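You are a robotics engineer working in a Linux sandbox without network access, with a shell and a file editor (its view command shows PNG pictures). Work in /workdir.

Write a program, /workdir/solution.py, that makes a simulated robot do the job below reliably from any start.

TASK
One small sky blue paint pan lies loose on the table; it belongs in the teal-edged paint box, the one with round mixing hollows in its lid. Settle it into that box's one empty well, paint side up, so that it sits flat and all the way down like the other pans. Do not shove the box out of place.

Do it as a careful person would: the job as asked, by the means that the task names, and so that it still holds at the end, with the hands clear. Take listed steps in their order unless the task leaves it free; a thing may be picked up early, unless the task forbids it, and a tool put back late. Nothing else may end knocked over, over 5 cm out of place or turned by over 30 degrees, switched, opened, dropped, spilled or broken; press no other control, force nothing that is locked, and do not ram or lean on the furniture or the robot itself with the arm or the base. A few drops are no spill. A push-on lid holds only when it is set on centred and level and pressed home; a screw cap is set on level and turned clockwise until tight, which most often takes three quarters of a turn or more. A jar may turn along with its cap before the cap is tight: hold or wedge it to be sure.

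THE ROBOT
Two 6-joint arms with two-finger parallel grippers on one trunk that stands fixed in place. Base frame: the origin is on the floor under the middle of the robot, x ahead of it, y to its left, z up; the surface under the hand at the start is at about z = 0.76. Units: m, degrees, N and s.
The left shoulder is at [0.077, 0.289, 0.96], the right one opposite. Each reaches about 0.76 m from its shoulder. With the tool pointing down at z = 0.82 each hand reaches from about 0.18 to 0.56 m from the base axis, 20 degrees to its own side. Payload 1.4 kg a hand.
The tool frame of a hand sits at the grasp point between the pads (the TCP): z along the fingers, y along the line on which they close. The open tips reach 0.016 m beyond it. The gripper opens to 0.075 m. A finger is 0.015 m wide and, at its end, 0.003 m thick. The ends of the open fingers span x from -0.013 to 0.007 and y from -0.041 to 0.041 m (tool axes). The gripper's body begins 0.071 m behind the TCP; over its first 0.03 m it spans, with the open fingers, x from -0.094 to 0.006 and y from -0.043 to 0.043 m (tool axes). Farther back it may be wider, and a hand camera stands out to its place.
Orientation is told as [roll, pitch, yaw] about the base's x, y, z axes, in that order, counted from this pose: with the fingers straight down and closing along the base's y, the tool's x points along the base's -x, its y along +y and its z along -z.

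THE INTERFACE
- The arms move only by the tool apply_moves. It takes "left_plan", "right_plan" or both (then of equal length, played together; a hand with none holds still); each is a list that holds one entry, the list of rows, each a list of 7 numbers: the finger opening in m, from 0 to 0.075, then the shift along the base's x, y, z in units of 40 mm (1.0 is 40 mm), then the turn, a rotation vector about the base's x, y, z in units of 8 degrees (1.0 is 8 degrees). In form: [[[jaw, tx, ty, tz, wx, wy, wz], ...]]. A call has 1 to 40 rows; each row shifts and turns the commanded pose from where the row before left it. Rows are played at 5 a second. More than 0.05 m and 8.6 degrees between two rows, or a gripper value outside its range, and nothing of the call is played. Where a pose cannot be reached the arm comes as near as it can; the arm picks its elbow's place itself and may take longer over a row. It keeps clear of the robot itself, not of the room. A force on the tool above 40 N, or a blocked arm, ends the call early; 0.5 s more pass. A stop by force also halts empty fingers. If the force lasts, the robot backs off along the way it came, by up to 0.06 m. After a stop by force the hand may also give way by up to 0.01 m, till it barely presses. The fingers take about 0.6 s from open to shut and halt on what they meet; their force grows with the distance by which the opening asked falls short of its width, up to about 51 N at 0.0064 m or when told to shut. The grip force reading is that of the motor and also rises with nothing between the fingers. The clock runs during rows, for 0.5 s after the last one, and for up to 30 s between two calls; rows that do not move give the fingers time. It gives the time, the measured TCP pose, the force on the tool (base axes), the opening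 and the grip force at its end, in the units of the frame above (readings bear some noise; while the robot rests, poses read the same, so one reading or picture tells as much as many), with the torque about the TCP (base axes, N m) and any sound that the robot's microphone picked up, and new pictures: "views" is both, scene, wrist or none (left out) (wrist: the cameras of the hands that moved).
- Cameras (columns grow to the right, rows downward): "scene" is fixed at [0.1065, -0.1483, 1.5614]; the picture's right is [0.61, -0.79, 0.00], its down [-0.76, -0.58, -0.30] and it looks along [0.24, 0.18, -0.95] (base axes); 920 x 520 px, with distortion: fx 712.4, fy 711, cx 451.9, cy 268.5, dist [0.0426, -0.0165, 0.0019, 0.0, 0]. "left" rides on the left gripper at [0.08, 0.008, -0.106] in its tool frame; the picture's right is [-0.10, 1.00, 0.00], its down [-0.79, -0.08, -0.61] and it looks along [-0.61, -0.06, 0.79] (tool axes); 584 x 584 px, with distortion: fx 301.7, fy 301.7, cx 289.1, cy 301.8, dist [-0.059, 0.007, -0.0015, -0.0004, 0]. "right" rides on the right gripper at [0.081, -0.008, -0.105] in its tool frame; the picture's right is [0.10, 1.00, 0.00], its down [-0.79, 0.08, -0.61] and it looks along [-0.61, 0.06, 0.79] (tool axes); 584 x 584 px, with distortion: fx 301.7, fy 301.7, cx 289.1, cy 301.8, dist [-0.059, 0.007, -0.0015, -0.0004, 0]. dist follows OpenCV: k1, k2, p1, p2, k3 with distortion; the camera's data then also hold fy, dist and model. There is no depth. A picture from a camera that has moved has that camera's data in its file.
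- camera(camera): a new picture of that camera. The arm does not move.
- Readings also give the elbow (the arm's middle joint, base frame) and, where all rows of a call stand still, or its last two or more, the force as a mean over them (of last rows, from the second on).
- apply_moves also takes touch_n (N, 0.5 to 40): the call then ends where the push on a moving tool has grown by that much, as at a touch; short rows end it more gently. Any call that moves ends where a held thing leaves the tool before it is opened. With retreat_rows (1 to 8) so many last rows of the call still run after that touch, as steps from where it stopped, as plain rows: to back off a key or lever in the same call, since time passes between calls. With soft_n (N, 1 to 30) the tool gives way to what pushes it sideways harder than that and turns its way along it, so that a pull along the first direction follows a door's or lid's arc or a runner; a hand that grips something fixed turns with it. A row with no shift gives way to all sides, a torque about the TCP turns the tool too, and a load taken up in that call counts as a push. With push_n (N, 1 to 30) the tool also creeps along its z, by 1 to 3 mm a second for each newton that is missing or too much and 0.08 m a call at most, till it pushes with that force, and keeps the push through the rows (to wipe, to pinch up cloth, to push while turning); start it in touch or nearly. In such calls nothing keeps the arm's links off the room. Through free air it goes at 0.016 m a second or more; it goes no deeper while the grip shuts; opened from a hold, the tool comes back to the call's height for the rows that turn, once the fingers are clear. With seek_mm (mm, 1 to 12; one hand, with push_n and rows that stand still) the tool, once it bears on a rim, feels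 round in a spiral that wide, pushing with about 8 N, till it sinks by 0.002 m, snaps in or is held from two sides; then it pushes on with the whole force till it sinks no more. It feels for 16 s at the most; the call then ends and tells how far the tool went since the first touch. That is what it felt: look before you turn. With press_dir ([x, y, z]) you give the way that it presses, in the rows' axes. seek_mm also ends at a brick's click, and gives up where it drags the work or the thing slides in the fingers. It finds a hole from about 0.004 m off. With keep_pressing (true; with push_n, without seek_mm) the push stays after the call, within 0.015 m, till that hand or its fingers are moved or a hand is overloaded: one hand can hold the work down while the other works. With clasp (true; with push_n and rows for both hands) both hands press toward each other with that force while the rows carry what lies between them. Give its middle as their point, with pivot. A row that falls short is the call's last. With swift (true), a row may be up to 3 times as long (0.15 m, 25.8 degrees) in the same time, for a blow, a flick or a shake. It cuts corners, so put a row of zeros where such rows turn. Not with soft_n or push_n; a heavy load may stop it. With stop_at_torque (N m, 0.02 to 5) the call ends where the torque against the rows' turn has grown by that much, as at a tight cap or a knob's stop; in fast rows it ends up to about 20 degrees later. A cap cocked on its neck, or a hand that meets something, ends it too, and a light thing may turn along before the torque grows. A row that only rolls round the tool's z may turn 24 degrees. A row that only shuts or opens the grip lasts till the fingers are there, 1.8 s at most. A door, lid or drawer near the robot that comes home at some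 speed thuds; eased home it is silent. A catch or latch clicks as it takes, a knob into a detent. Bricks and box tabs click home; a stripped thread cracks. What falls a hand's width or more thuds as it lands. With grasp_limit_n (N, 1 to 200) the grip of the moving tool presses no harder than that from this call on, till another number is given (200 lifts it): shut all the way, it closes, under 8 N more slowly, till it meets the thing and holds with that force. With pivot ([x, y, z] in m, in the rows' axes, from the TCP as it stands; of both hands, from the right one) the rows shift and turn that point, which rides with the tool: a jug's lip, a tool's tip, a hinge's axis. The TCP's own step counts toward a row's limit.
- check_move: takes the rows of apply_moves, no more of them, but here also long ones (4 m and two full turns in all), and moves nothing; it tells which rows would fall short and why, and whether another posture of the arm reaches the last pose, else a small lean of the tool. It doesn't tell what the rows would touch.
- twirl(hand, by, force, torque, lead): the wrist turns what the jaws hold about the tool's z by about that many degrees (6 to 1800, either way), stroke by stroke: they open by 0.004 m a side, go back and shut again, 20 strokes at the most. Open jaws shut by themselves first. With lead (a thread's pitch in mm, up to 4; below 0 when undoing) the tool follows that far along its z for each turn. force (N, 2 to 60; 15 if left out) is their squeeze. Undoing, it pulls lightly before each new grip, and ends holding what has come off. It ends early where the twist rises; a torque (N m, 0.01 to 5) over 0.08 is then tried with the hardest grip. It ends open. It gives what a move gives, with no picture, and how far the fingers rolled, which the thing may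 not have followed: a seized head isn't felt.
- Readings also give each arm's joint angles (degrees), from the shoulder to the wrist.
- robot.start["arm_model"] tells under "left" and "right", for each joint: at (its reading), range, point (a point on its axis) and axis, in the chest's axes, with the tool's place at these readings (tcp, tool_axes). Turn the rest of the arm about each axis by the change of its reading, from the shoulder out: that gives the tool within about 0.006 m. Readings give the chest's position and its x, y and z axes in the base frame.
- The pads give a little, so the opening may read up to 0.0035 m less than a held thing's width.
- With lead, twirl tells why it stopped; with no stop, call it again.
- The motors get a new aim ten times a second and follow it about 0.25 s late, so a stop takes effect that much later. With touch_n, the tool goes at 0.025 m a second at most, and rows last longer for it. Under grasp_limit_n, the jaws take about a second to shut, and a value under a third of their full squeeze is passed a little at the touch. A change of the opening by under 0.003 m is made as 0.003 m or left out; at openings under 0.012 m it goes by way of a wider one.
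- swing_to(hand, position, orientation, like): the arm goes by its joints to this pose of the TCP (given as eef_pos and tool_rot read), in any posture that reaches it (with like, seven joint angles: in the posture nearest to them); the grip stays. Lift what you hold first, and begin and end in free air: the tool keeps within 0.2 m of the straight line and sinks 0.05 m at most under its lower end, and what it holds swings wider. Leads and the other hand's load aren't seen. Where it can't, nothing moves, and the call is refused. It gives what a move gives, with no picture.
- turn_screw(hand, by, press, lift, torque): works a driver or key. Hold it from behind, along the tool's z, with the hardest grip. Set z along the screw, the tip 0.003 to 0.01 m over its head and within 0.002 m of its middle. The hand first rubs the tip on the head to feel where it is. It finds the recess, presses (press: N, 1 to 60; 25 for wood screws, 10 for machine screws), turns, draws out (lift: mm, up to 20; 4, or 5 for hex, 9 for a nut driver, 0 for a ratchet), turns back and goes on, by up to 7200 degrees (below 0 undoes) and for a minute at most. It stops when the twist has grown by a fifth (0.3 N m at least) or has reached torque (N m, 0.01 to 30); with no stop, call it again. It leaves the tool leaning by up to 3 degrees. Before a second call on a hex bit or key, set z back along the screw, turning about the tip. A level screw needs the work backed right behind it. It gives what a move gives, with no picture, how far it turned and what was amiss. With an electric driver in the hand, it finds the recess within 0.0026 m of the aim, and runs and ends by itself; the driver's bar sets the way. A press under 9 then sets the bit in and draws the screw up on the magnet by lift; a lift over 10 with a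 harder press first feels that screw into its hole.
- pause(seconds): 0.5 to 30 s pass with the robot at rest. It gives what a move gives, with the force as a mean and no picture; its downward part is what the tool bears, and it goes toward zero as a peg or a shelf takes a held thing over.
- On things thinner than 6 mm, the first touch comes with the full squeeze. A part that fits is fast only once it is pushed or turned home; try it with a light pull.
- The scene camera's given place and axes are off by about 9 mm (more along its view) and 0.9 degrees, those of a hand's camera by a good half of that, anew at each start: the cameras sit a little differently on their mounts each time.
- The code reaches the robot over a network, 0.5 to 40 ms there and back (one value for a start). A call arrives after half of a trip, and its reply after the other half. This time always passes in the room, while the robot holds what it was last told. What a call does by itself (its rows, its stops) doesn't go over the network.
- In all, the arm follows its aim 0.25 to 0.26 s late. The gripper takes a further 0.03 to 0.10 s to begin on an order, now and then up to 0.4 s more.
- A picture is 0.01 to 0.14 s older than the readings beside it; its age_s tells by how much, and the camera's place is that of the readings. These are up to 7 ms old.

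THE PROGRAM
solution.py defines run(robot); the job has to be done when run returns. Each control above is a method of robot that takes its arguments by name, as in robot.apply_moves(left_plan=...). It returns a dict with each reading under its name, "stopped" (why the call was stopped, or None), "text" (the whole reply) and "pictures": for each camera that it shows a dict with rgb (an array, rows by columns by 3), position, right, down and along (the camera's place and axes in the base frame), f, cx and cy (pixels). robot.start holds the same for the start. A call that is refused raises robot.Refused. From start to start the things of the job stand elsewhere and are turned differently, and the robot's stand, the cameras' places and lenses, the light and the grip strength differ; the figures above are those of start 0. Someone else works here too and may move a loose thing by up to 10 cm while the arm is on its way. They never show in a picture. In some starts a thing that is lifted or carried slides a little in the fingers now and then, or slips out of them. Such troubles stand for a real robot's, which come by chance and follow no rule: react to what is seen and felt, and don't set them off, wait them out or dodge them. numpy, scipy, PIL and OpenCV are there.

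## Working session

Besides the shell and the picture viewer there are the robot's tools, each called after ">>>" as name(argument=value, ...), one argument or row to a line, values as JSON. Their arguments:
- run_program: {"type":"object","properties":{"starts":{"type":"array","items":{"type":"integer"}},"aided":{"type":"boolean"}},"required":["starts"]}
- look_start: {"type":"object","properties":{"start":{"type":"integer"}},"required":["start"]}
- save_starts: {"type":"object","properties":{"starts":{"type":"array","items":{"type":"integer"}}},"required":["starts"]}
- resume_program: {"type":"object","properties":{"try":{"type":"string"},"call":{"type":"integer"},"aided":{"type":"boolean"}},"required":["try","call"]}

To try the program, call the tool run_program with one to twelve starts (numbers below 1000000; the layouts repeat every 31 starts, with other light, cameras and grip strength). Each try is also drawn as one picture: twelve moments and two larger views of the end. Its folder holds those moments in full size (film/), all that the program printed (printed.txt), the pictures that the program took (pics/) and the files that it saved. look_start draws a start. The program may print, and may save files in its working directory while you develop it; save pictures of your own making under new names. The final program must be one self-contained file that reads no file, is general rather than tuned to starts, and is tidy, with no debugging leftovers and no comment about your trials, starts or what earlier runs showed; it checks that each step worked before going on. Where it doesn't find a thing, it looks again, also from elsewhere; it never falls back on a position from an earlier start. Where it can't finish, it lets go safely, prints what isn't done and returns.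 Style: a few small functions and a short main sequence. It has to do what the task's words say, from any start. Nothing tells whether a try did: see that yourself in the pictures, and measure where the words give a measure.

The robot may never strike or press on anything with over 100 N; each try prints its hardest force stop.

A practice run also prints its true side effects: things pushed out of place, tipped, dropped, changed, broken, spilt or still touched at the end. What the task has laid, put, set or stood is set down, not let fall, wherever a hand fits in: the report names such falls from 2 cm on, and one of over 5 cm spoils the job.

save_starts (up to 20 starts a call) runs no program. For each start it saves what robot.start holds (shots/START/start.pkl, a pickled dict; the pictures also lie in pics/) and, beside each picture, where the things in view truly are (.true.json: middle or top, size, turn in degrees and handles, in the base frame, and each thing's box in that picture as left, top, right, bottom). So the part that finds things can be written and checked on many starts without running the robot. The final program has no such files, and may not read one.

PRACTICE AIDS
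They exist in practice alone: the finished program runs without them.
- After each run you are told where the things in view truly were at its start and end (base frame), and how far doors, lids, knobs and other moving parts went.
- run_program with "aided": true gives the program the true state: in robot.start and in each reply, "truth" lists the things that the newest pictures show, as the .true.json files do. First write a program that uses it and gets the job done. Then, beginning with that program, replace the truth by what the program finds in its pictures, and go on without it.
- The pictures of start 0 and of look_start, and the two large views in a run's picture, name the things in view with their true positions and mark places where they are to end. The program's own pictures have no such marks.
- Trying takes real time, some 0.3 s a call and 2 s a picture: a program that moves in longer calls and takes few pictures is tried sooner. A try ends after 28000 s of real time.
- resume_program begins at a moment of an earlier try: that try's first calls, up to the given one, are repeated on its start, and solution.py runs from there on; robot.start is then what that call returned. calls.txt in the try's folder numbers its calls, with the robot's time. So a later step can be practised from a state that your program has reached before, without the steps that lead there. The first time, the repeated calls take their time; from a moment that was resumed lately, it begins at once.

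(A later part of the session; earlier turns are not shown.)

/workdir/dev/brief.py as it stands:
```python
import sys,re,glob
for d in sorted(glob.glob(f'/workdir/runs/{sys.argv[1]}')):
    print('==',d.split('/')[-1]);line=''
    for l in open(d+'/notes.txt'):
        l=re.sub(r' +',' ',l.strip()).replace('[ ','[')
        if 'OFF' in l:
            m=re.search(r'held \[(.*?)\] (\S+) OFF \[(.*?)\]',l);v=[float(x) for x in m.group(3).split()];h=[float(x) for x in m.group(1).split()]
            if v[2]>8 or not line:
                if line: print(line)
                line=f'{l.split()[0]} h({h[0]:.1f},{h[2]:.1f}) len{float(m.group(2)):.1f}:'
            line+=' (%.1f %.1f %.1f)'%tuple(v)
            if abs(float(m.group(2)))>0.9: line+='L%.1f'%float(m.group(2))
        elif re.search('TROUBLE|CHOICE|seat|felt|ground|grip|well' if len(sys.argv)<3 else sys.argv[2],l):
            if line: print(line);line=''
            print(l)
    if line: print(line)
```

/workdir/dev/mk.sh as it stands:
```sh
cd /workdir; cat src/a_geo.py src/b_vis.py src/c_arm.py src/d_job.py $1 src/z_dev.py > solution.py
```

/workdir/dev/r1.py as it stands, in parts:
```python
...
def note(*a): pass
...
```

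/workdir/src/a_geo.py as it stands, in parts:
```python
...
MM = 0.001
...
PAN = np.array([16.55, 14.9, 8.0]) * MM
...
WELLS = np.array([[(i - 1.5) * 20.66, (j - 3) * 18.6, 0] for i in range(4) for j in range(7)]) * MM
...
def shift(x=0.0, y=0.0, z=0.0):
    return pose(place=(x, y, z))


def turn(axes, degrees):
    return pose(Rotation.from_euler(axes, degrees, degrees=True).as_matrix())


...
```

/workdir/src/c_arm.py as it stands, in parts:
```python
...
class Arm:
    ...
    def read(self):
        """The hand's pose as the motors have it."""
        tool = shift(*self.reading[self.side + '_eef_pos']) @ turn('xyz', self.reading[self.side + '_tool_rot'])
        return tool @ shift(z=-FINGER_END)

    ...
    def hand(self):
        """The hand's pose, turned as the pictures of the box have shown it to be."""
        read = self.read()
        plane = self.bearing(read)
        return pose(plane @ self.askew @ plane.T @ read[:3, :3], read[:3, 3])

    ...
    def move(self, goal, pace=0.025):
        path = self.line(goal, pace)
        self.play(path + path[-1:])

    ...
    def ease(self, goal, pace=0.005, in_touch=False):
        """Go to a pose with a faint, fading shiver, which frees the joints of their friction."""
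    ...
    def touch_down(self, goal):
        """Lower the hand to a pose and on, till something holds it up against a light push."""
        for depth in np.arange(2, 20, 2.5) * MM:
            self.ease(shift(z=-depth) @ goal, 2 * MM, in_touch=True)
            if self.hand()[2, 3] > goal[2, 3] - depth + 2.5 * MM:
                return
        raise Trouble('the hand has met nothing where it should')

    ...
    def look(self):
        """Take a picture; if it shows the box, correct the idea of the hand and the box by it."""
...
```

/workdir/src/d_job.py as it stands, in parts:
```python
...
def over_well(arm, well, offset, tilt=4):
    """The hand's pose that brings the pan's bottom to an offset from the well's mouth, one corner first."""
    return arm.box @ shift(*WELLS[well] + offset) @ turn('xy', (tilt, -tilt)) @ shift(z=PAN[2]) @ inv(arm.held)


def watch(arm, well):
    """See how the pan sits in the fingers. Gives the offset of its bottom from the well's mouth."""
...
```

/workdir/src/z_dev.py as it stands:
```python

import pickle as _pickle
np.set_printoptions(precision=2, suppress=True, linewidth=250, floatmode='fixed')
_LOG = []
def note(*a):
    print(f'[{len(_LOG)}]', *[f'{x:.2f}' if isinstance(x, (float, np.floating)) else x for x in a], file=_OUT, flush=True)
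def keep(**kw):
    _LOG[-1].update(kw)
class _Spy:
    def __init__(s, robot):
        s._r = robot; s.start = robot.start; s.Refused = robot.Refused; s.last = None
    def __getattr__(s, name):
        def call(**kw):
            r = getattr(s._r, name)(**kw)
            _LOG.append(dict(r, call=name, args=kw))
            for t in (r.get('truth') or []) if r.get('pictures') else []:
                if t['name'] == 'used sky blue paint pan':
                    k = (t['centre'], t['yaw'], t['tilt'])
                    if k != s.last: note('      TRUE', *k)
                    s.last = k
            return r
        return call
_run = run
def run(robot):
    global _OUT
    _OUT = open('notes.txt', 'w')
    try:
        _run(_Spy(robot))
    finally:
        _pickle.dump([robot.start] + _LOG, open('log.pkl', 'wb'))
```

```bash
cd /workdir; python3 dev/brief.py '014*' 'TROUBLE|CHOICE|seat|felt|ground' | cut -c1-230
```

```text
== 014_start0
[16] CHOICE right right 3.2 left 2.8
[25] ground error -2.38
[31] h(-2.6,4.6) len-0.6: (-5.1 3.0 9.6) (0.7 1.6 4.2) (2.9 1.6 1.9) (1.5 0.0 -1.1) (0.4 -0.2 -0.4) (-0.4 -0.3 -1.7)
[47] seat [-0.40 -0.45 0.00] 90.00
[54] felt [0.65 -0.29 -1.24]
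[55] felt [0.17 0.16 -0.89]
[58] seat [-0.40 -0.10 0.00] 90.00
== 014_start1
[16] CHOICE left right 36.8 left 1.8
[28] TROUBLE the pan is not where it was seen
[39] CHOICE left right 29.8 left 1.8
[47] ground error -1.34
[52] TROUBLE the left arm was stopped: stopped in row 14 (left hand): the held thing left the tool; the commanded pose is now the measured one
[59] CHOICE right right 0.4 left 0.4
[67] ground error 0.36
[75] h(1.6,4.1) len-0.8: (2.0 2.0 13.3) (2.2 2.3 5.7) (0.4 1.6 3.5) (2.4 2.5 -1.4) (1.6 2.2 -0.4)L-0.9 (1.4 2.1 -0.3)L-0.9 (0.8 0.9 -0.3)L-1.0 (0.0 -0.6 -1.6)L-0.9
[95] seat [-0.40 0.25 0.00] 90.00
[102] felt [-0.13 0.54 -0.92]
[103] felt [0.39 -0.12 -0.74]
[106] seat [-0.40 0.25 0.00] 90.00
== 014_start12
[16] CHOICE right right 1.9 left 7.3
[25] ground error -3.45
[32] h(-0.5,3.5) len-0.9: (-6.1 9.2 9.8) (1.3 1.9 5.4) (2.9 1.8 0.1) (1.1 0.7 -0.3) (1.1 0.6 -0.6) (-0.3 -0.5 -1.7)
[48] seat [-0.40 -0.45 0.00] 90.00
[55] felt [1.77 0.93 -0.66]
[56] felt [1.21 1.10 -0.75]
[59] seat [-0.40 -0.10 -0.00] 90.00
== 014_start14
[20] CHOICE right right 17.7 left 17.8
[27] ground error 1.09
[44] CHOICE right right 0.0 left 0.1
[52] ground error -0.34
[59] h(-0.1,3.6) len-0.8: (-4.4 4.3 13.0) (0.4 1.6 4.8) (3.2 1.5 -0.3) (0.6 0.1 -0.8) (-0.0 0.0 -1.5) (-0.1 -0.5 -1.6)
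[75] seat [-0.40 -0.45 0.00] 90.00
[79] felt [1.37 -0.33 6.02]
[81] felt [1.77 0.28 3.78]
[84] seat [-0.40 -0.10 0.00] 90.00
[91] felt [1.36 -0.08 -1.15]
[92] felt [0.92 -0.13 -1.00]
[95] seat [-0.75 -0.45 0.00] 90.00
== 014_start15
[16] CHOICE right right 1.9 left 6.0
[24] ground error -1.90
[31] h(-0.1,4.3) len-0.6: (-0.3 1.1 12.4) (0.0 1.1 4.2) (1.2 1.5 -0.7) (0.9 1.5 -0.3) (0.9 1.4 -0.3) (-0.1 0.6 -0.3) (-0.0 -0.5 -1.4) (0.1 -0.4 -2.4)
[51] seat [-0.05 -0.45 0.00] 90.00
[58] felt [1.49 0.53 -1.30]
[59] felt [1.36 0.44 -1.25]
[62] seat [-0.40 -0.45 0.00] 90.00
== 014_start19
[20] CHOICE right right 0.6 left 0.6
[28] ground error -0.98
[34] h(2.1,3.5) len-0.8: (1.8 -0.7 12.6) (0.9 0.4 4.2) (2.6 1.8 -0.5) (1.7 1.0 -0.3) (0.1 -0.4 -1.9)
[48] seat [-0.40 -0.10 -0.00] 90.00
[55] felt [0.74 0.81 -1.34]
[56] felt [0.86 0.57 -1.12]
[59] seat [-0.40 0.25 0.00] 90.00
== 014_start2
[20] CHOICE right right 6.5 left 23.8
[29] ground error -2.55
[37] h(-0.2,2.8) len-0.6: (-0.8 3.7 12.3) (2.0 2.1 6.3) (2.1 1.9 4.4) (1.8 0.5 3.9) (2.2 1.2 -1.1) (1.7 1.1 -0.3) (-0.0 -0.2 -1.3) (0.2 -0.2 -3.5)
[57] seat [-0.40 0.25 -0.00] 90.00
[64] felt [1.13 0.69 -1.42]
[65] felt [1.29 0.15 -0.99]
[68] seat [-0.40 0.25 0.00] 90.00
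== 014_start21
[20] CHOICE right right 3.0 left 2.0
[29] ground error -2.81
[36] h(-0.5,4.4) len-0.5: (-2.0 2.6 13.6) (0.3 0.8 4.5) (2.1 1.3 -0.5) (1.8 0.9 -0.3) (1.6 0.8 -0.3) (0.0 -0.5 -2.1)
[52] seat [-0.40 -0.10 0.00] 90.00
[59] felt [1.38 0.58 -1.22]
[60] felt [1.15 0.53 -1.23]
[63] seat [-0.75 -0.10 0.00] 90.00
== 014_start5
[16] CHOICE left right 31.9 left 0.6
[32] ground error -2.68
[47] CHOICE right right 0.0 left 0.0
[55] ground error -1.49
[62] h(-0.8,3.7) len-0.6: (-1.8 4.1 13.3) (0.8 1.9 5.0) (2.8 2.7 0.6) (0.7 1.4 -0.4) (-0.2 -0.2 -0.3) (0.1 -0.4 -2.0)
[78] seat [-0.40 0.25 0.00] 90.00
[85] felt [1.63 1.30 -1.02]
[86] felt [1.10 0.58 -1.08]
[89] seat [-0.40 0.25 -0.00] 90.00
== 014_start7
[22] CHOICE left right 18.3 left 2.7
[42] ground error -2.44
[58] CHOICE right right 0.0 left 0.1
[66] ground error -0.11
[73] h(1.6,4.1) len-0.5: (3.0 1.1 14.1) (2.3 1.2 5.2)L-1.0 (1.1 1.9 3.7)L-1.0 (0.9 1.5 -0.8)L-1.0 (0.6 1.0 -0.4)L-1.1 (0.7 0.7 -0.4)L-1.1 (0.1 -0.6 -2.4)L-1.0
[91] seat [-0.05 -0.10 0.00] 90.00
[98] felt [1.71 0.57 -0.66]
[99] felt [1.71 0.62 -0.33]
[102] seat [-0.05 -0.45 0.00] 90.00
```

View /workdir/runs/014_start14/film.png

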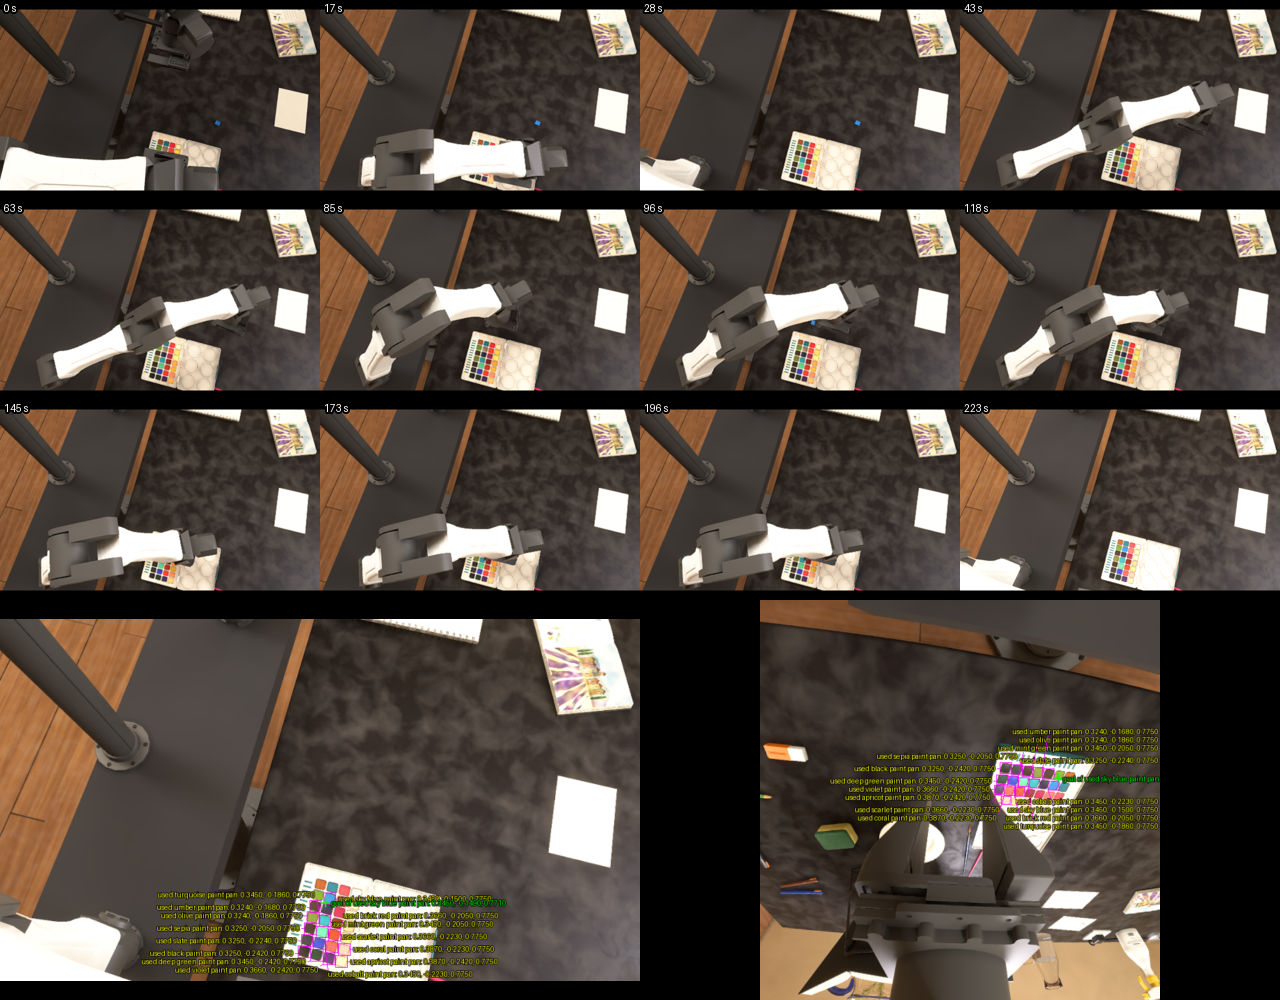

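```bash
cd /workdir && sed -n '/^\[7[0-9]\]/,/^\[92\]/p' runs/014_start14/notes.txt | cut -c1-200 | tr -s ' '; echo; sed -n '/^\[2[1-9]\]/,/^\[43\]/p' runs/014_start0/notes.txt | grep -v look | cut -c1-200 | tr -s ' '
```

```text
[71] ease miss [-0.52 -0.42 0.59] [-0.08 0.41 0.18] sag [-1.26 -0.28 -1.66]
[75] TRUE [0.345, -0.15, 0.775] 90.00 0
[75] look right 37 hand [ 337.18 -145.48 809.81] [ 0.81 -0.06 -2.36] box [ 353.36 -182.28 780.84] askew [-1.48 0.14 -0.15]
[75] seat [-0.40 -0.45 0.00] 90.00
[76] ease miss [1.57 0.17 1.26] [-0.09 -0.04 -0.12] sag [-1.42 -0.40 -1.48]
[77] look right 38 hand [ 345.78 -144.93 794.00] [-0.18 0.03 -2.41] box [ 353.92 -182.80 780.69] askew [-1.54 0.24 -0.01]
[78] ease miss [1.37 0.65 1.82] [ 0.01 -0.17 0.03] sag [-0.95 -0.35 -1.10]
[79] ease miss [1.77 0.05 2.52] [ 0.01 -0.17 -0.07] sag [-0.95 -0.35 -1.10]
[79] felt [ 1.37 -0.33 6.02]
[80] ease miss [1.00 0.37 0.60] [ 0.02 -0.08 -0.07] sag [-0.95 -0.35 -1.10]
[81] look right 36 hand [ 346.81 -144.18 784.31] [-0.03 -0.10 -2.60] box [ 353.76 -181.99 780.53] askew [-1.59 0.25 -0.09]
[81] felt [1.77 0.28 3.78]
[82] ease miss [-0.31 -0.68 -0.20] [-0.28 0.41 -0.11] sag [-0.95 -0.35 -1.10]
[84] look right 37 hand [ 336.26 -144.25 804.31] [-0.22 0.39 -2.63] box [ 353.37 -182.02 781.10] askew [-1.51 0.20 -0.11]
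[84] seat [-0.40 -0.10 0.00] 90.00
[85] ease miss [0.58 1.10 2.01] [-0.04 -0.10 0.02] sag [-1.04 -0.55 -1.16]
[86] look right 38 hand [ 345.00 -143.40 795.11] [-0.08 -0.12 -2.31] box [ 353.69 -182.64 780.76] askew [-1.55 0.20 -0.00]
[87] ease miss [0.01 0.25 0.55] [0.03 0.08 0.03] sag [-0.87 -0.22 -0.56]
[88] ease miss [0.21 0.09 1.34] [-0.17 0.08 -0.17] sag [-0.87 -0.22 -0.56]
[89] ease miss [0.53 0.29 0.64] [-0.17 -0.02 0.03] sag [-0.87 -0.22 -0.56]
[90] ease miss [-0.22 0.09 0.75] [-0.17 0.18 -0.08] sag [-0.87 -0.22 -0.56]
[91] ease miss [ 1.76 -0.06 2.85] [ 0.02 -0.12 -0.07] sag [-0.87 -0.22 -0.56]
[91] felt [ 1.36 -0.08 -1.15]
[92] look right 36 hand [ 346.21 -145.18 779.51] [-0.06 0.01 -2.46] box [ 354.03 -182.62 780.50] askew [-1.57 0.35 0.04]

[21] fits [354.65 -0.61 774.81] 0.04 [354.66 -0.55 774.73] 0.78
[21] pan [354.65 -0.61 774.81] 97.93 in hand [ -1.45 5.08 -33.18] [0.63 0.80 0.38]
[22] ease miss [-0.27 -1.39 -0.38] [-0.23 0.14 -0.13] sag [0.00 0.00 0.00]
[23] ease miss [0.26 0.21 0.72] [-0.21 0.04 -0.03] sag [-0.08 -0.42 -0.11]
[24] ease miss [0.83 1.13 2.43] [ 0.23 -0.19 0.15] sag [-0.08 -0.42 -0.11]
[25] ease miss [1.19 1.01 4.63] [ 0.16 -0.41 0.06] sag [-0.08 -0.42 -0.11]
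[25] ground error -2.38
[26] ease miss [-2.12 -0.37 -2.91] [-0.26 0.32 -0.03] sag [-0.08 -0.42 -0.11]
[27] ease miss [-0.27 0.33 -0.50] [-0.23 0.13 0.07] sag [-0.72 -0.53 -0.99]
[28] grip 14.80 19.20
[28] held [-0.46 0.13 4.60] [-0.07 -0.11 -0.07] [0.00 0.00 0.00]
[31] TRUE [0.341, -0.096, 0.792] 92.00 6
[31] held [-2.62 0.00 4.60] -0.56 OFF [-5.07 3.00 9.60] [ 3.38 -3.26 1.26] 14.60
[32] ease miss [-0.38 0.33 0.12] [-0.07 0.00 0.29] sag [-0.80 -0.43 -1.14]
[33] TRUE [0.347, -0.097, 0.786] 91.00 7
[33] held [-2.63 0.00 4.60] -0.71 OFF [0.74 1.64 4.15] [ 3.82 -4.09 0.33] 14.60
[34] ease miss [1.57 1.04 4.67] [ 0.12 -0.19 0.20] sag [-0.91 -0.33 -1.10]
[35] TRUE [0.349, -0.097, 0.784] 91.00 7
[35] held [-2.62 0.00 4.60] -0.65 OFF [2.91 1.60 1.94] [ 4.16 -4.20 0.32] 14.60
[35] aim [-0.50 -0.30 -3.00]
[36] ease miss [1.61 0.88 2.21] [ 0.15 -0.01 0.17] sag [-0.91 -0.33 -1.10]
[37] TRUE [0.346, -0.099, 0.783] 91.00 7
[37] held [-1.49 0.14 2.36] -0.32 OFF [ 1.49 0.00 -1.13] [ 4.15 -4.02 0.18] 14.60
[37] aim [-2.00 -0.50 -3.00]
[38] ease miss [ 2.27 -0.11 2.56] [ 0.24 -0.04 -0.15] sag [-0.91 -0.33 -1.10]
[39] TRUE [0.346, -0.1, 0.783] 91.00 7
[39] held [-1.92 0.09 3.18] -0.46 OFF [ 0.39 -0.22 -0.39] [ 4.15 -4.06 -0.14] 14.60
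[39] aim [-2.59 -0.48 -3.00]
[40] ease miss [1.77 0.34 1.11] [ 0.17 -0.05 -0.08] sag [-0.91 -0.33 -1.10]
[41] TRUE [0.345, -0.1, 0.782] 91.00 7
[41] held [-1.88 0.09 3.18] -0.50 OFF [-0.44 -0.26 -1.74] [ 4.25 -4.12 -0.10] 14.60
[43] ease miss [ 0.01 -0.97 -0.12] [-0.29 0.31 -0.03] sag [-0.91 -0.33 -1.10]
```

```bash
cd /workdir && python3 - <<'EOF'
s=open('src/c_arm.py').read()
s=s.replace("""            self.ease(shift(z=-depth) @ goal, 2 * MM, in_touch=True)
            if self.hand()[2, 3] > goal[2, 3] - depth + 2.5 * MM:
""","""            before = self.hand()[2, 3]
            self.ease(shift(z=-depth) @ goal, 2 * MM, in_touch=True)
            if self.hand()[2, 3] > max(goal[2, 3] - depth + 2.5 * MM, before - 1.2 * MM):
""").replace("np.arange(2, 20, 2.5)","np.arange(2, 23, 2.5)")
open('src/c_arm.py','w').write(s)
EOF
cat > dev/fault.py <<'EOF'

_FAULTS = FAULTS_HERE
_insert = insert
_done = []
def insert(arm, well):
    import json
    c = [t for t in arm.robot.start['truth'] if t['name'] == 'used sky blue paint pan'][0]['centre']
    k = [(0.366,-0.015),(0.422,0.191),(0.436,-0.034),(0.432,0.098),(0.434,-0.035),(0.449,0.148),(0.292,-0.024),(0.329,0.124),(0.418,-0.008),(0.476,0.165),(0.308,0.062),(0.339,0.156),(0.264,-0.065),(0.335,0.198),(0.503,-0.014),(0.254,-0.034),(0.408,0.198),(0.352,0.033),(0.476,0.145),(0.244,0.153),(0.35,-0.022),(0.403,-0.011),(0.334,0.033),(0.473,0.064),(0.231,0.191),(0.479,0.116),(0.321,0.212),(0.346,0.126),(0.281,0.085),(0.411,0.15),(0.393,0.194)].index(tuple(c[:2]))
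    if _done or k not in _FAULTS:
        return _insert(arm, well)
    _done.append(1)
    dx, dy, yaw, dz = _FAULTS[k]
    note('FAULT', _FAULTS[k])
    arm.move(over_well(arm, well, (0, 0, 14 * MM), 0), 0.015)
    watch(arm, well)
    goal = lambda z: arm.box @ shift(*WELLS[well] + np.array([dx, dy, z]) * MM) @ turn('z', yaw) @ shift(z=PAN[2]) @ inv(arm.held)
    arm.ease(goal(dz + 4)); arm.look(); arm.ease(goal(dz)); arm.look(); arm.ease(goal(dz))
EOF
cat > dev/mkf.sh <<'EOF'
cd /workdir; sed "s/FAULTS_HERE/$1/" dev/fault.py > /tmp/fault.py; bash dev/mk.sh /tmp/fault.py
EOF
bash dev/mkf.sh '{6:(0,3,0,1),8:(3,0,0,1),10:(-2.5,-2.5,0,1),17:(0,0,18,1),20:(0,9,5,1),22:(0,-37,0,1),28:(0,52,0,14),12:(110,-20,20,10)}'
```

```text
(no output)
```

>>> run_program(
  starts=[6,8,10,17,20,22,28,12],
  aided=true,
)

```text
start 6: the program ran to its end; ended at 974 s after 418 calls; force stops 0; side effects: none; picture: runs/015_start6/film.png
truly, at the start (base frame, m): used sky blue paint pan middle [0.292, -0.024, 0.764], turned 60.0 degrees; sky blue well of the used paint box top [0.296, -0.149, 0.771], turned -90.0 degrees; used scarlet paint pan middle [0.316, -0.223, 0.775], turned -90.0 degrees; used violet paint pan middle [0.316, -0.242, 0.775], turned -90.0 degrees; used coral paint pan middle [0.337, -0.223, 0.775], turned -90.0 degrees; used apricot paint pan middle [0.337, -0.242, 0.775], turned -90.0 degrees; used cobalt paint pan middle [0.296, -0.223, 0.775], turned -90.0 degrees; used deep green paint pan middle [0.296, -0.242, 0.775], turned -90.0 degrees; used brick red paint pan middle [0.316, -0.205, 0.775], turned -90.0 degrees; used ochre paint pan middle [0.337, -0.205, 0.775], turned -90.0 degrees; used mint green paint pan middle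 [0.296, -0.205, 0.775], turned -90.0 degrees; used slate paint pan middle [0.275, -0.223, 0.775], turned -90.0 degrees; used crimson paint pan middle [0.316, -0.186, 0.775], turned -90.0 degrees; used black paint pan middle [0.275, -0.242, 0.775], turned -90.0 degrees; used orange paint pan middle [0.337, -0.186, 0.775], turned -90.0 degrees; used turquoise paint pan middle [0.296, -0.186, 0.775], turned -90.0 degrees
truly, at the end (base frame, m): used sky blue paint pan middle [0.295, -0.145, 0.779], turned 90.0 degrees; sky blue well of the used paint box top [0.295, -0.145, 0.771], turned -90.0 degrees; used black paint pan middle [0.274, -0.239, 0.775], turned -90.0 degrees; used deep green paint pan middle [0.295, -0.239, 0.775], turned -90.0 degrees; used violet paint pan middle [0.315, -0.239, 0.775], turned -90.0 degrees; used slate paint pan middle [0.274, -0.22, 0.775], turned -90.0 degrees; used cobalt paint pan middle [0.295, -0.22, 0.775], turned -90.0 degrees; used apricot paint pan middle [0.336, -0.239, 0.775], turned -90.0 degrees; used scarlet paint pan middle [0.315, -0.22, 0.775], turned -90.0 degrees; used sepia paint pan middle [0.274, -0.201, 0.775], turned -90.0 degrees; used coral paint pan middle [0.336, -0.22, 0.775], turned -90.0 degrees; used mint green paint pan middle [0.295, -0.201, 0.775], turned -90.0 degrees; used brick red paint pan middle [0.315, -0.201, 0.775], turned -90.0 degrees; used ochre paint pan middle [0.336, -0.201, 0.775], turned -90.0 degrees; used olive paint pan middle [0.274, -0.183, 0.775], turned -90.0 degrees; used turquoise paint pan middle [0.295, -0.183, 0.775], turned -90.0 degrees
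truly, parts that move: used paint box lid turns from 0 (shut) to 185 (open) degrees: 183.9 at the start, 183.9 to 183.9 on the way, 183.9 at the end
The job is not done: the hand does not come to rest over the pan.

start 8: the program ran to its end; ended at 371 s after 180 calls; force stops 0; side effects: none; picture: runs/015_start8/film.png
truly, at the start (base frame, m): used sky blue paint pan middle [0.418, -0.008, 0.764], turned 164.0 degrees; sky blue well of the used paint box top [0.296, -0.099, 0.771], turned -90.0 degrees; used apricot paint pan middle [0.337, -0.192, 0.775], turned -90.0 degrees; used violet paint pan middle [0.316, -0.192, 0.775], turned -90.0 degrees; used deep green paint pan middle [0.296, -0.192, 0.775], turned -90.0 degrees; used coral paint pan middle [0.337, -0.173, 0.775], turned -90.0 degrees; used scarlet paint pan middle [0.316, -0.173, 0.775], turned -90.0 degrees; used cobalt paint pan middle [0.296, -0.173, 0.775], turned -90.0 degrees; used black paint pan middle [0.275, -0.192, 0.775], turned -90.0 degrees; used ochre paint pan middle [0.337, -0.155, 0.775], turned -90.0 degrees; used brick red paint pan middle [0.316, -0.155, 0.775], turned -90.0 degrees; used slate paint pan middle [0.275, -0.173, 0.775], turned -90.0 degrees; used mint green paint pan middle [0.296, -0.155, 0.775], turned -90.0 degrees; used sepia paint pan middle [0.275, -0.155, 0.775], turned -90.0 degrees; used orange paint pan middle [0.337, -0.136, 0.775], turned -90.0 degrees; used crimson paint pan middle [0.316, -0.136, 0.775], turned -90.0 degrees
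truly, at the end (base frame, m): used sky blue paint pan middle [0.295, -0.099, 0.775], turned 90.0 degrees; sky blue well of the used paint box top [0.295, -0.099, 0.771], turned -90.0 degrees; used black paint pan middle [0.275, -0.192, 0.775], turned -90.0 degrees; used deep green paint pan middle [0.295, -0.192, 0.775], turned -90.0 degrees; used violet paint pan middle [0.316, -0.192, 0.775], turned -90.0 degrees; used apricot paint pan middle [0.337, -0.192, 0.775], turned -90.0 degrees; used slate paint pan middle [0.275, -0.173, 0.775], turned -90.0 degrees; used cobalt paint pan middle [0.295, -0.173, 0.775], turned -90.0 degrees; used scarlet paint pan middle [0.316, -0.173, 0.775], turned -90.0 degrees; used coral paint pan middle [0.337, -0.173, 0.775], turned -90.0 degrees; used sepia paint pan middle [0.275, -0.155, 0.775], turned -90.0 degrees; used mint green paint pan middle [0.295, -0.155, 0.775], turned -90.0 degrees; used brick red paint pan middle [0.316, -0.155, 0.775], turned -90.0 degrees; used ochre paint pan middle [0.337, -0.155, 0.775], turned -90.0 degrees; used olive paint pan middle [0.275, -0.136, 0.775], turned -90.0 degrees; used turquoise paint pan middle [0.295, -0.136, 0.775], turned -90.0 degrees
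truly, parts that move: used paint box lid turns from 0 (shut) to 185 (open) degrees: 183.9 at the start, 183.9 to 183.9 on the way, 183.9 at the end
The pan sits flush in its well.

start 10: the program ran to its end; ended at 452 s after 231 calls; force stops 0; side effects: none; picture: runs/015_start10/film.png
truly, at the start (base frame, m): used sky blue paint pan middle [0.308, 0.062, 0.764], turned 11.0 degrees; sky blue well of the used paint box top [0.296, -0.049, 0.771], turned -90.0 degrees; used apricot paint pan middle [0.337, -0.142, 0.775], turned -90.0 degrees; used violet paint pan middle [0.316, -0.142, 0.775], turned -90.0 degrees; used coral paint pan middle [0.337, -0.123, 0.775], turned -90.0 degrees; used scarlet paint pan middle [0.316, -0.123, 0.775], turned -90.0 degrees; used deep green paint pan middle [0.296, -0.142, 0.775], turned -90.0 degrees; used ochre paint pan middle [0.337, -0.105, 0.775], turned -90.0 degrees; used cobalt paint pan middle [0.296, -0.123, 0.775], turned -90.0 degrees; used brick red paint pan middle [0.316, -0.105, 0.775], turned -90.0 degrees; used black paint pan middle [0.275, -0.142, 0.775], turned -90.0 degrees; used mint green paint pan middle [0.296, -0.105, 0.775], turned -90.0 degrees; used slate paint pan middle [0.275, -0.123, 0.775], turned -90.0 degrees; used orange paint pan middle [0.337, -0.086, 0.775], turned -90.0 degrees; used crimson paint pan middle [0.316, -0.086, 0.775], turned -90.0 degrees; used sepia paint pan middle [0.275, -0.105, 0.775], turned -90.0 degrees
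truly, at the end (base frame, m): used sky blue paint pan middle [0.296, -0.049, 0.783], turned -78.0 degrees; sky blue well of the used paint box top [0.295, -0.049, 0.771], turned -90.0 degrees; eraser middle [0.3, -0.5, 0.766], turned 90.0 degrees; used black paint pan middle [0.275, -0.142, 0.775], turned -90.0 degrees; used deep green paint pan middle [0.295, -0.142, 0.775], turned -90.0 degrees; used violet paint pan middle [0.316, -0.142, 0.775], turned -90.0 degrees; used apricot paint pan middle [0.337, -0.142, 0.775], turned -90.0 degrees; used slate paint pan middle [0.275, -0.123, 0.775], turned -90.0 degrees; used cobalt paint pan middle [0.295, -0.123, 0.775], turned -90.0 degrees; used scarlet paint pan middle [0.316, -0.123, 0.775], turned -90.0 degrees; mixing saucer middle [0.475, -0.29, 0.77], turned 90.0 degrees; used coral paint pan middle [0.337, -0.123, 0.775], turned -90.0 degrees; used sepia paint pan middle [0.275, -0.105, 0.775], turned -90.0 degrees; used mint green paint pan middle [0.295, -0.105, 0.775], turned -90.0 degrees; used brick red paint pan middle [0.316, -0.105, 0.775], turned -90.0 degrees; used ochre paint pan middle [0.337, -0.105, 0.775], turned -90.0 degrees
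truly, parts that move: used paint box lid turns from 0 (shut) to 185 (open) degrees: 183.9 at the start, 183.9 to 183.9 on the way, 183.9 at the end
The job is not done: the loose pan was not found.

start 17: the program ran to its end; ended at 284 s after 144 calls; force stops 0; side effects: none; picture: runs/015_start17/film.png
truly, at the start (base frame, m): used sky blue paint pan middle [0.352, 0.033, 0.764], turned 169.0 degrees; sky blue well of the used paint box top [0.296, -0.099, 0.771], turned -90.0 degrees; used brick red paint pan middle [0.316, -0.155, 0.775], turned -90.0 degrees; used crimson paint pan middle [0.316, -0.136, 0.775], turned -90.0 degrees; used mint green paint pan middle [0.296, -0.155, 0.775], turned -90.0 degrees; used turquoise paint pan middle [0.296, -0.136, 0.775], turned -90.0 degrees; used scarlet paint pan middle [0.316, -0.173, 0.775], turned -90.0 degrees; used cobalt paint pan middle [0.296, -0.173, 0.775], turned -90.0 degrees; used ochre paint pan middle [0.337, -0.155, 0.775], turned -90.0 degrees; used magenta paint pan middle [0.316, -0.118, 0.775], turned -90.0 degrees; used orange paint pan middle [0.337, -0.136, 0.775], turned -90.0 degrees; used indigo paint pan middle [0.296, -0.118, 0.775], turned -90.0 degrees; used sepia paint pan middle [0.275, -0.155, 0.775], turned -90.0 degrees; used olive paint pan middle [0.275, -0.136, 0.775], turned -90.0 degrees; used coral paint pan middle [0.337, -0.173, 0.775], turned -90.0 degrees; used lemon yellow paint pan middle [0.337, -0.118, 0.775], turned -90.0 degrees
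truly, at the end (base frame, m): used sky blue paint pan middle [0.295, -0.1, 0.784], turned 108.0 degrees; sky blue well of the used paint box top [0.296, -0.099, 0.771], turned -90.0 degrees; used black paint pan middle [0.275, -0.192, 0.775], turned -90.0 degrees; used deep green paint pan middle [0.296, -0.192, 0.775], turned -90.0 degrees; used violet paint pan middle [0.316, -0.192, 0.775], turned -90.0 degrees; used apricot paint pan middle [0.337, -0.192, 0.775], turned -90.0 degrees; used slate paint pan middle [0.275, -0.173, 0.775], turned -90.0 degrees; used cobalt paint pan middle [0.296, -0.173, 0.775], turned -90.0 degrees; used scarlet paint pan middle [0.316, -0.173, 0.775], turned -90.0 degrees; used coral paint pan middle [0.337, -0.173, 0.775], turned -90.0 degrees; used sepia paint pan middle [0.275, -0.155, 0.775], turned -90.0 degrees; used mint green paint pan middle [0.296, -0.155, 0.775], turned -90.0 degrees; used brick red paint pan middle [0.316, -0.155, 0.775], turned -90.0 degrees; used ochre paint pan middle [0.337, -0.155, 0.775], turned -90.0 degrees; used olive paint pan middle [0.275, -0.136, 0.775], turned -90.0 degrees; used turquoise paint pan middle [0.296, -0.136, 0.775], turned -90.0 degrees
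truly, parts that move: used paint box lid turns from 0 (shut) to 185 (open) degrees: 183.9 at the start, 183.9 to 183.9 on the way, 183.9 at the end
The job is not done: the pan is not where it was seen.

start 20: the program ran to its end; ended at 199 s after 91 calls; force stops 0; side effects: none; picture: runs/015_start20/film.png
truly, at the start (base frame, m): used sky blue paint pan middle [0.35, -0.022, 0.764], turned -157.0 degrees; sky blue well of the used paint box top [0.296, -0.099, 0.771], turned -90.0 degrees; used violet paint pan middle [0.316, -0.192, 0.775], turned -90.0 degrees; used apricot paint pan middle [0.337, -0.192, 0.775], turned -90.0 degrees; used sienna paint pan middle [0.275, -0.08, 0.775], turned -90.0 degrees; used deep green paint pan middle [0.296, -0.192, 0.775], turned -90.0 degrees; used teal paint pan middle [0.296, -0.08, 0.775], turned -90.0 degrees; used scarlet paint pan middle [0.316, -0.173, 0.775], turned -90.0 degrees; used coral paint pan middle [0.337, -0.173, 0.775], turned -90.0 degrees; used black paint pan middle [0.275, -0.192, 0.775], turned -90.0 degrees; used rose red paint pan middle [0.316, -0.08, 0.775], turned -90.0 degrees; used cobalt paint pan middle [0.296, -0.173, 0.775], turned -90.0 degrees; used slate paint pan middle [0.275, -0.173, 0.775], turned -90.0 degrees; used brick red paint pan middle [0.316, -0.155, 0.775], turned -90.0 degrees; used ochre paint pan middle [0.337, -0.155, 0.775], turned -90.0 degrees; used sand paint pan middle [0.337, -0.08, 0.775], turned -90.0 degrees
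truly, at the end (base frame, m): used sky blue paint pan middle [0.295, -0.099, 0.775], turned -90.0 degrees; sky blue well of the used paint box top [0.295, -0.1, 0.771], turned -90.0 degrees; used black paint pan middle [0.274, -0.193, 0.775], turned -90.0 degrees; used deep green paint pan middle [0.295, -0.193, 0.775], turned -90.0 degrees; used violet paint pan middle [0.316, -0.193, 0.775], turned -90.0 degrees; used apricot paint pan middle [0.336, -0.193, 0.775], turned -90.0 degrees; used slate paint pan middle [0.274, -0.174, 0.775], turned -90.0 degrees; used cobalt paint pan middle [0.295, -0.174, 0.775], turned -90.0 degrees; used scarlet paint pan middle [0.316, -0.174, 0.775], turned -90.0 degrees; used coral paint pan middle [0.336, -0.174, 0.775], turned -90.0 degrees; used sepia paint pan middle [0.274, -0.156, 0.775], turned -90.0 degrees; used mint green paint pan middle [0.295, -0.156, 0.775], turned -90.0 degrees; used brick red paint pan middle [0.316, -0.156, 0.775], turned -90.0 degrees; used ochre paint pan middle [0.336, -0.156, 0.775], turned -90.0 degrees; used olive paint pan middle [0.274, -0.137, 0.775], turned -90.0 degrees; used turquoise paint pan middle [0.295, -0.137, 0.775], turned -90.0 degrees
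truly, parts that move: used paint box lid turns from 0 (shut) to 185 (open) degrees: 183.9 at the start, 183.9 to 183.9 on the way, 183.9 at the end
The pan sits flush in its well.

start 22: the program ran to its end; ended at 198 s after 110 calls; force stops 0; side effects: none; picture: runs/015_start22/film.png
truly, at the start (base frame, m): used sky blue paint pan middle [0.334, 0.033, 0.764], turned 94.0 degrees; sky blue well of the used paint box top [0.296, -0.099, 0.771], turned -90.0 degrees; used apricot paint pan middle [0.337, -0.192, 0.775], turned -90.0 degrees; used violet paint pan middle [0.316, -0.192, 0.775], turned -90.0 degrees; used coral paint pan middle [0.337, -0.173, 0.775], turned -90.0 degrees; used scarlet paint pan middle [0.316, -0.173, 0.775], turned -90.0 degrees; used deep green paint pan middle [0.296, -0.192, 0.775], turned -90.0 degrees; used ochre paint pan middle [0.337, -0.155, 0.775], turned -90.0 degrees; used cobalt paint pan middle [0.296, -0.173, 0.775], turned -90.0 degrees; used brick red paint pan middle [0.316, -0.155, 0.775], turned -90.0 degrees; used mint green paint pan middle [0.296, -0.155, 0.775], turned -90.0 degrees; used black paint pan middle [0.275, -0.192, 0.775], turned -90.0 degrees; used orange paint pan middle [0.337, -0.136, 0.775], turned -90.0 degrees; used crimson paint pan middle [0.316, -0.136, 0.775], turned -90.0 degrees; used slate paint pan middle [0.275, -0.173, 0.775], turned -90.0 degrees; used turquoise paint pan middle [0.296, -0.136, 0.775], turned -90.0 degrees
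truly, at the end (base frame, m): used sky blue paint pan middle [0.295, -0.137, 0.783], turned 90.0 degrees; sky blue well of the used paint box top [0.296, -0.099, 0.771], turned -90.0 degrees; used black paint pan middle [0.275, -0.192, 0.775], turned -90.0 degrees; used deep green paint pan middle [0.296, -0.192, 0.775], turned -90.0 degrees; used violet paint pan middle [0.316, -0.192, 0.775], turned -90.0 degrees; used apricot paint pan middle [0.337, -0.192, 0.775], turned -90.0 degrees; used slate paint pan middle [0.275, -0.173, 0.775], turned -90.0 degrees; used cobalt paint pan middle [0.296, -0.173, 0.775], turned -90.0 degrees; used scarlet paint pan middle [0.316, -0.173, 0.775], turned -90.0 degrees; used coral paint pan middle [0.337, -0.173, 0.775], turned -90.0 degrees; used sepia paint pan middle [0.275, -0.155, 0.775], turned -90.0 degrees; used mint green paint pan middle [0.296, -0.155, 0.775], turned -90.0 degrees; used brick red paint pan middle [0.316, -0.155, 0.775], turned -90.0 degrees; used ochre paint pan middle [0.337, -0.155, 0.775], turned -90.0 degrees; used olive paint pan middle [0.275, -0.136, 0.775], turned -90.0 degrees; used turquoise paint pan middle [0.295, -0.136, 0.775], turned -90.0 degrees
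truly, parts that move: used paint box lid turns from 0 (shut) to 185 (open) degrees: 183.9 at the start, 183.9 to 183.9 on the way, 183.9 at the end
The job is not done: the pan is not where it was seen.

start 28: the program ran to its end; ended at 202 s after 90 calls; force stops 0; side effects: none; picture: runs/015_start28/film.png
truly, at the start (base frame, m): used sky blue paint pan middle [0.281, 0.085, 0.764], turned -28.0 degrees; sky blue well of the used paint box top [0.296, -0.099, 0.771], turned -90.0 degrees; used cobalt paint pan middle [0.296, -0.173, 0.775], turned -90.0 degrees; used slate paint pan middle [0.275, -0.173, 0.775], turned -90.0 degrees; used mint green paint pan middle [0.296, -0.155, 0.775], turned -90.0 degrees; used deep green paint pan middle [0.296, -0.192, 0.775], turned -90.0 degrees; used sepia paint pan middle [0.275, -0.155, 0.775], turned -90.0 degrees; used scarlet paint pan middle [0.316, -0.173, 0.775], turned -90.0 degrees; used black paint pan middle [0.275, -0.192, 0.775], turned -90.0 degrees; used brick red paint pan middle [0.316, -0.155, 0.775], turned -90.0 degrees; used violet paint pan middle [0.316, -0.192, 0.775], turned -90.0 degrees; used turquoise paint pan middle [0.296, -0.136, 0.775], turned -90.0 degrees; used olive paint pan middle [0.275, -0.136, 0.775], turned -90.0 degrees; used crimson paint pan middle [0.316, -0.136, 0.775], turned -90.0 degrees; used coral paint pan middle [0.337, -0.173, 0.775], turned -90.0 degrees; used ochre paint pan middle [0.337, -0.155, 0.775], turned -90.0 degrees
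truly, at the end (base frame, m): used sky blue paint pan middle [0.295, -0.099, 0.775], turned 90.0 degrees; sky blue well of the used paint box top [0.295, -0.099, 0.771], turned -90.0 degrees; used black paint pan middle [0.275, -0.192, 0.775], turned -90.0 degrees; used deep green paint pan middle [0.295, -0.192, 0.775], turned -90.0 degrees; used violet paint pan middle [0.316, -0.192, 0.775], turned -90.0 degrees; used apricot paint pan middle [0.337, -0.192, 0.775], turned -90.0 degrees; used slate paint pan middle [0.275, -0.174, 0.775], turned -90.0 degrees; used cobalt paint pan middle [0.295, -0.174, 0.775], turned -90.0 degrees; used scarlet paint pan middle [0.316, -0.174, 0.775], turned -90.0 degrees; used coral paint pan middle [0.337, -0.173, 0.775], turned -90.0 degrees; used sepia paint pan middle [0.275, -0.155, 0.775], turned -90.0 degrees; used mint green paint pan middle [0.295, -0.155, 0.775], turned -90.0 degrees; used brick red paint pan middle [0.316, -0.155, 0.775], turned -90.0 degrees; used ochre paint pan middle [0.337, -0.155, 0.775], turned -90.0 degrees; used olive paint pan middle [0.275, -0.136, 0.775], turned -90.0 degrees; used turquoise paint pan middle [0.295, -0.136, 0.775], turned -90.0 degrees
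truly, parts that move: used paint box lid turns from 0 (shut) to 185 (open) degrees: 183.9 at the start, 183.9 to 183.9 on the way, 183.9 at the end
The pan sits flush in its well.

start 12: the program ran to its end; ended at 202 s after 87 calls; force stops 0; side effects: none; picture: runs/015_start12/film.png
truly, at the start (base frame, m): used sky blue paint pan middle [0.264, -0.065, 0.764], turned -31.0 degrees; sky blue well of the used paint box top [0.296, -0.149, 0.771], turned -90.0 degrees; used deep green paint pan middle [0.296, -0.242, 0.775], turned -90.0 degrees; used violet paint pan middle [0.316, -0.242, 0.775], turned -90.0 degrees; used black paint pan middle [0.275, -0.242, 0.775], turned -90.0 degrees; used apricot paint pan middle [0.337, -0.242, 0.775], turned -90.0 degrees; used cobalt paint pan middle [0.296, -0.223, 0.775], turned -90.0 degrees; used scarlet paint pan middle [0.316, -0.223, 0.775], turned -90.0 degrees; used slate paint pan middle [0.275, -0.223, 0.775], turned -90.0 degrees; used coral paint pan middle [0.337, -0.223, 0.775], turned -90.0 degrees; used mint green paint pan middle [0.296, -0.205, 0.775], turned -90.0 degrees; used brick red paint pan middle [0.316, -0.205, 0.775], turned -90.0 degrees; used sepia paint pan middle [0.275, -0.205, 0.775], turned -90.0 degrees; used ochre paint pan middle [0.337, -0.205, 0.775], turned -90.0 degrees; used turquoise paint pan middle [0.296, -0.186, 0.775], turned -90.0 degrees; used crimson paint pan middle [0.316, -0.186, 0.775], turned -90.0 degrees
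truly, at the end (base frame, m): used sky blue paint pan middle [0.296, -0.149, 0.775], turned -89.0 degrees; sky blue well of the used paint box top [0.295, -0.149, 0.771], turned -90.0 degrees; used black paint pan middle [0.275, -0.242, 0.775], turned -90.0 degrees; used deep green paint pan middle [0.295, -0.242, 0.775], turned -90.0 degrees; used violet paint pan middle [0.316, -0.242, 0.775], turned -90.0 degrees; used slate paint pan middle [0.275, -0.223, 0.775], turned -90.0 degrees; used cobalt paint pan middle [0.295, -0.223, 0.775], turned -90.0 degrees; used apricot paint pan middle [0.337, -0.242, 0.775], turned -90.0 degrees; used scarlet paint pan middle [0.316, -0.223, 0.775], turned -90.0 degrees; used sepia paint pan middle [0.275, -0.205, 0.775], turned -90.0 degrees; used coral paint pan middle [0.337, -0.223, 0.775], turned -90.0 degrees; used mint green paint pan middle [0.295, -0.205, 0.775], turned -90.0 degrees; used brick red paint pan middle [0.316, -0.205, 0.775], turned -90.0 degrees; used ochre paint pan middle [0.337, -0.205, 0.775], turned -90.0 degrees; used olive paint pan middle [0.274, -0.186, 0.775], turned -90.0 degrees; used turquoise paint pan middle [0.295, -0.186, 0.775], turned -90.0 degrees
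truly, parts that move: used paint box lid turns from 0 (shut) to 185 (open) degrees: 183.9 at the start, 183.9 to 184.3 on the way, 184.3 at the end
The pan sits flush in its well.
```

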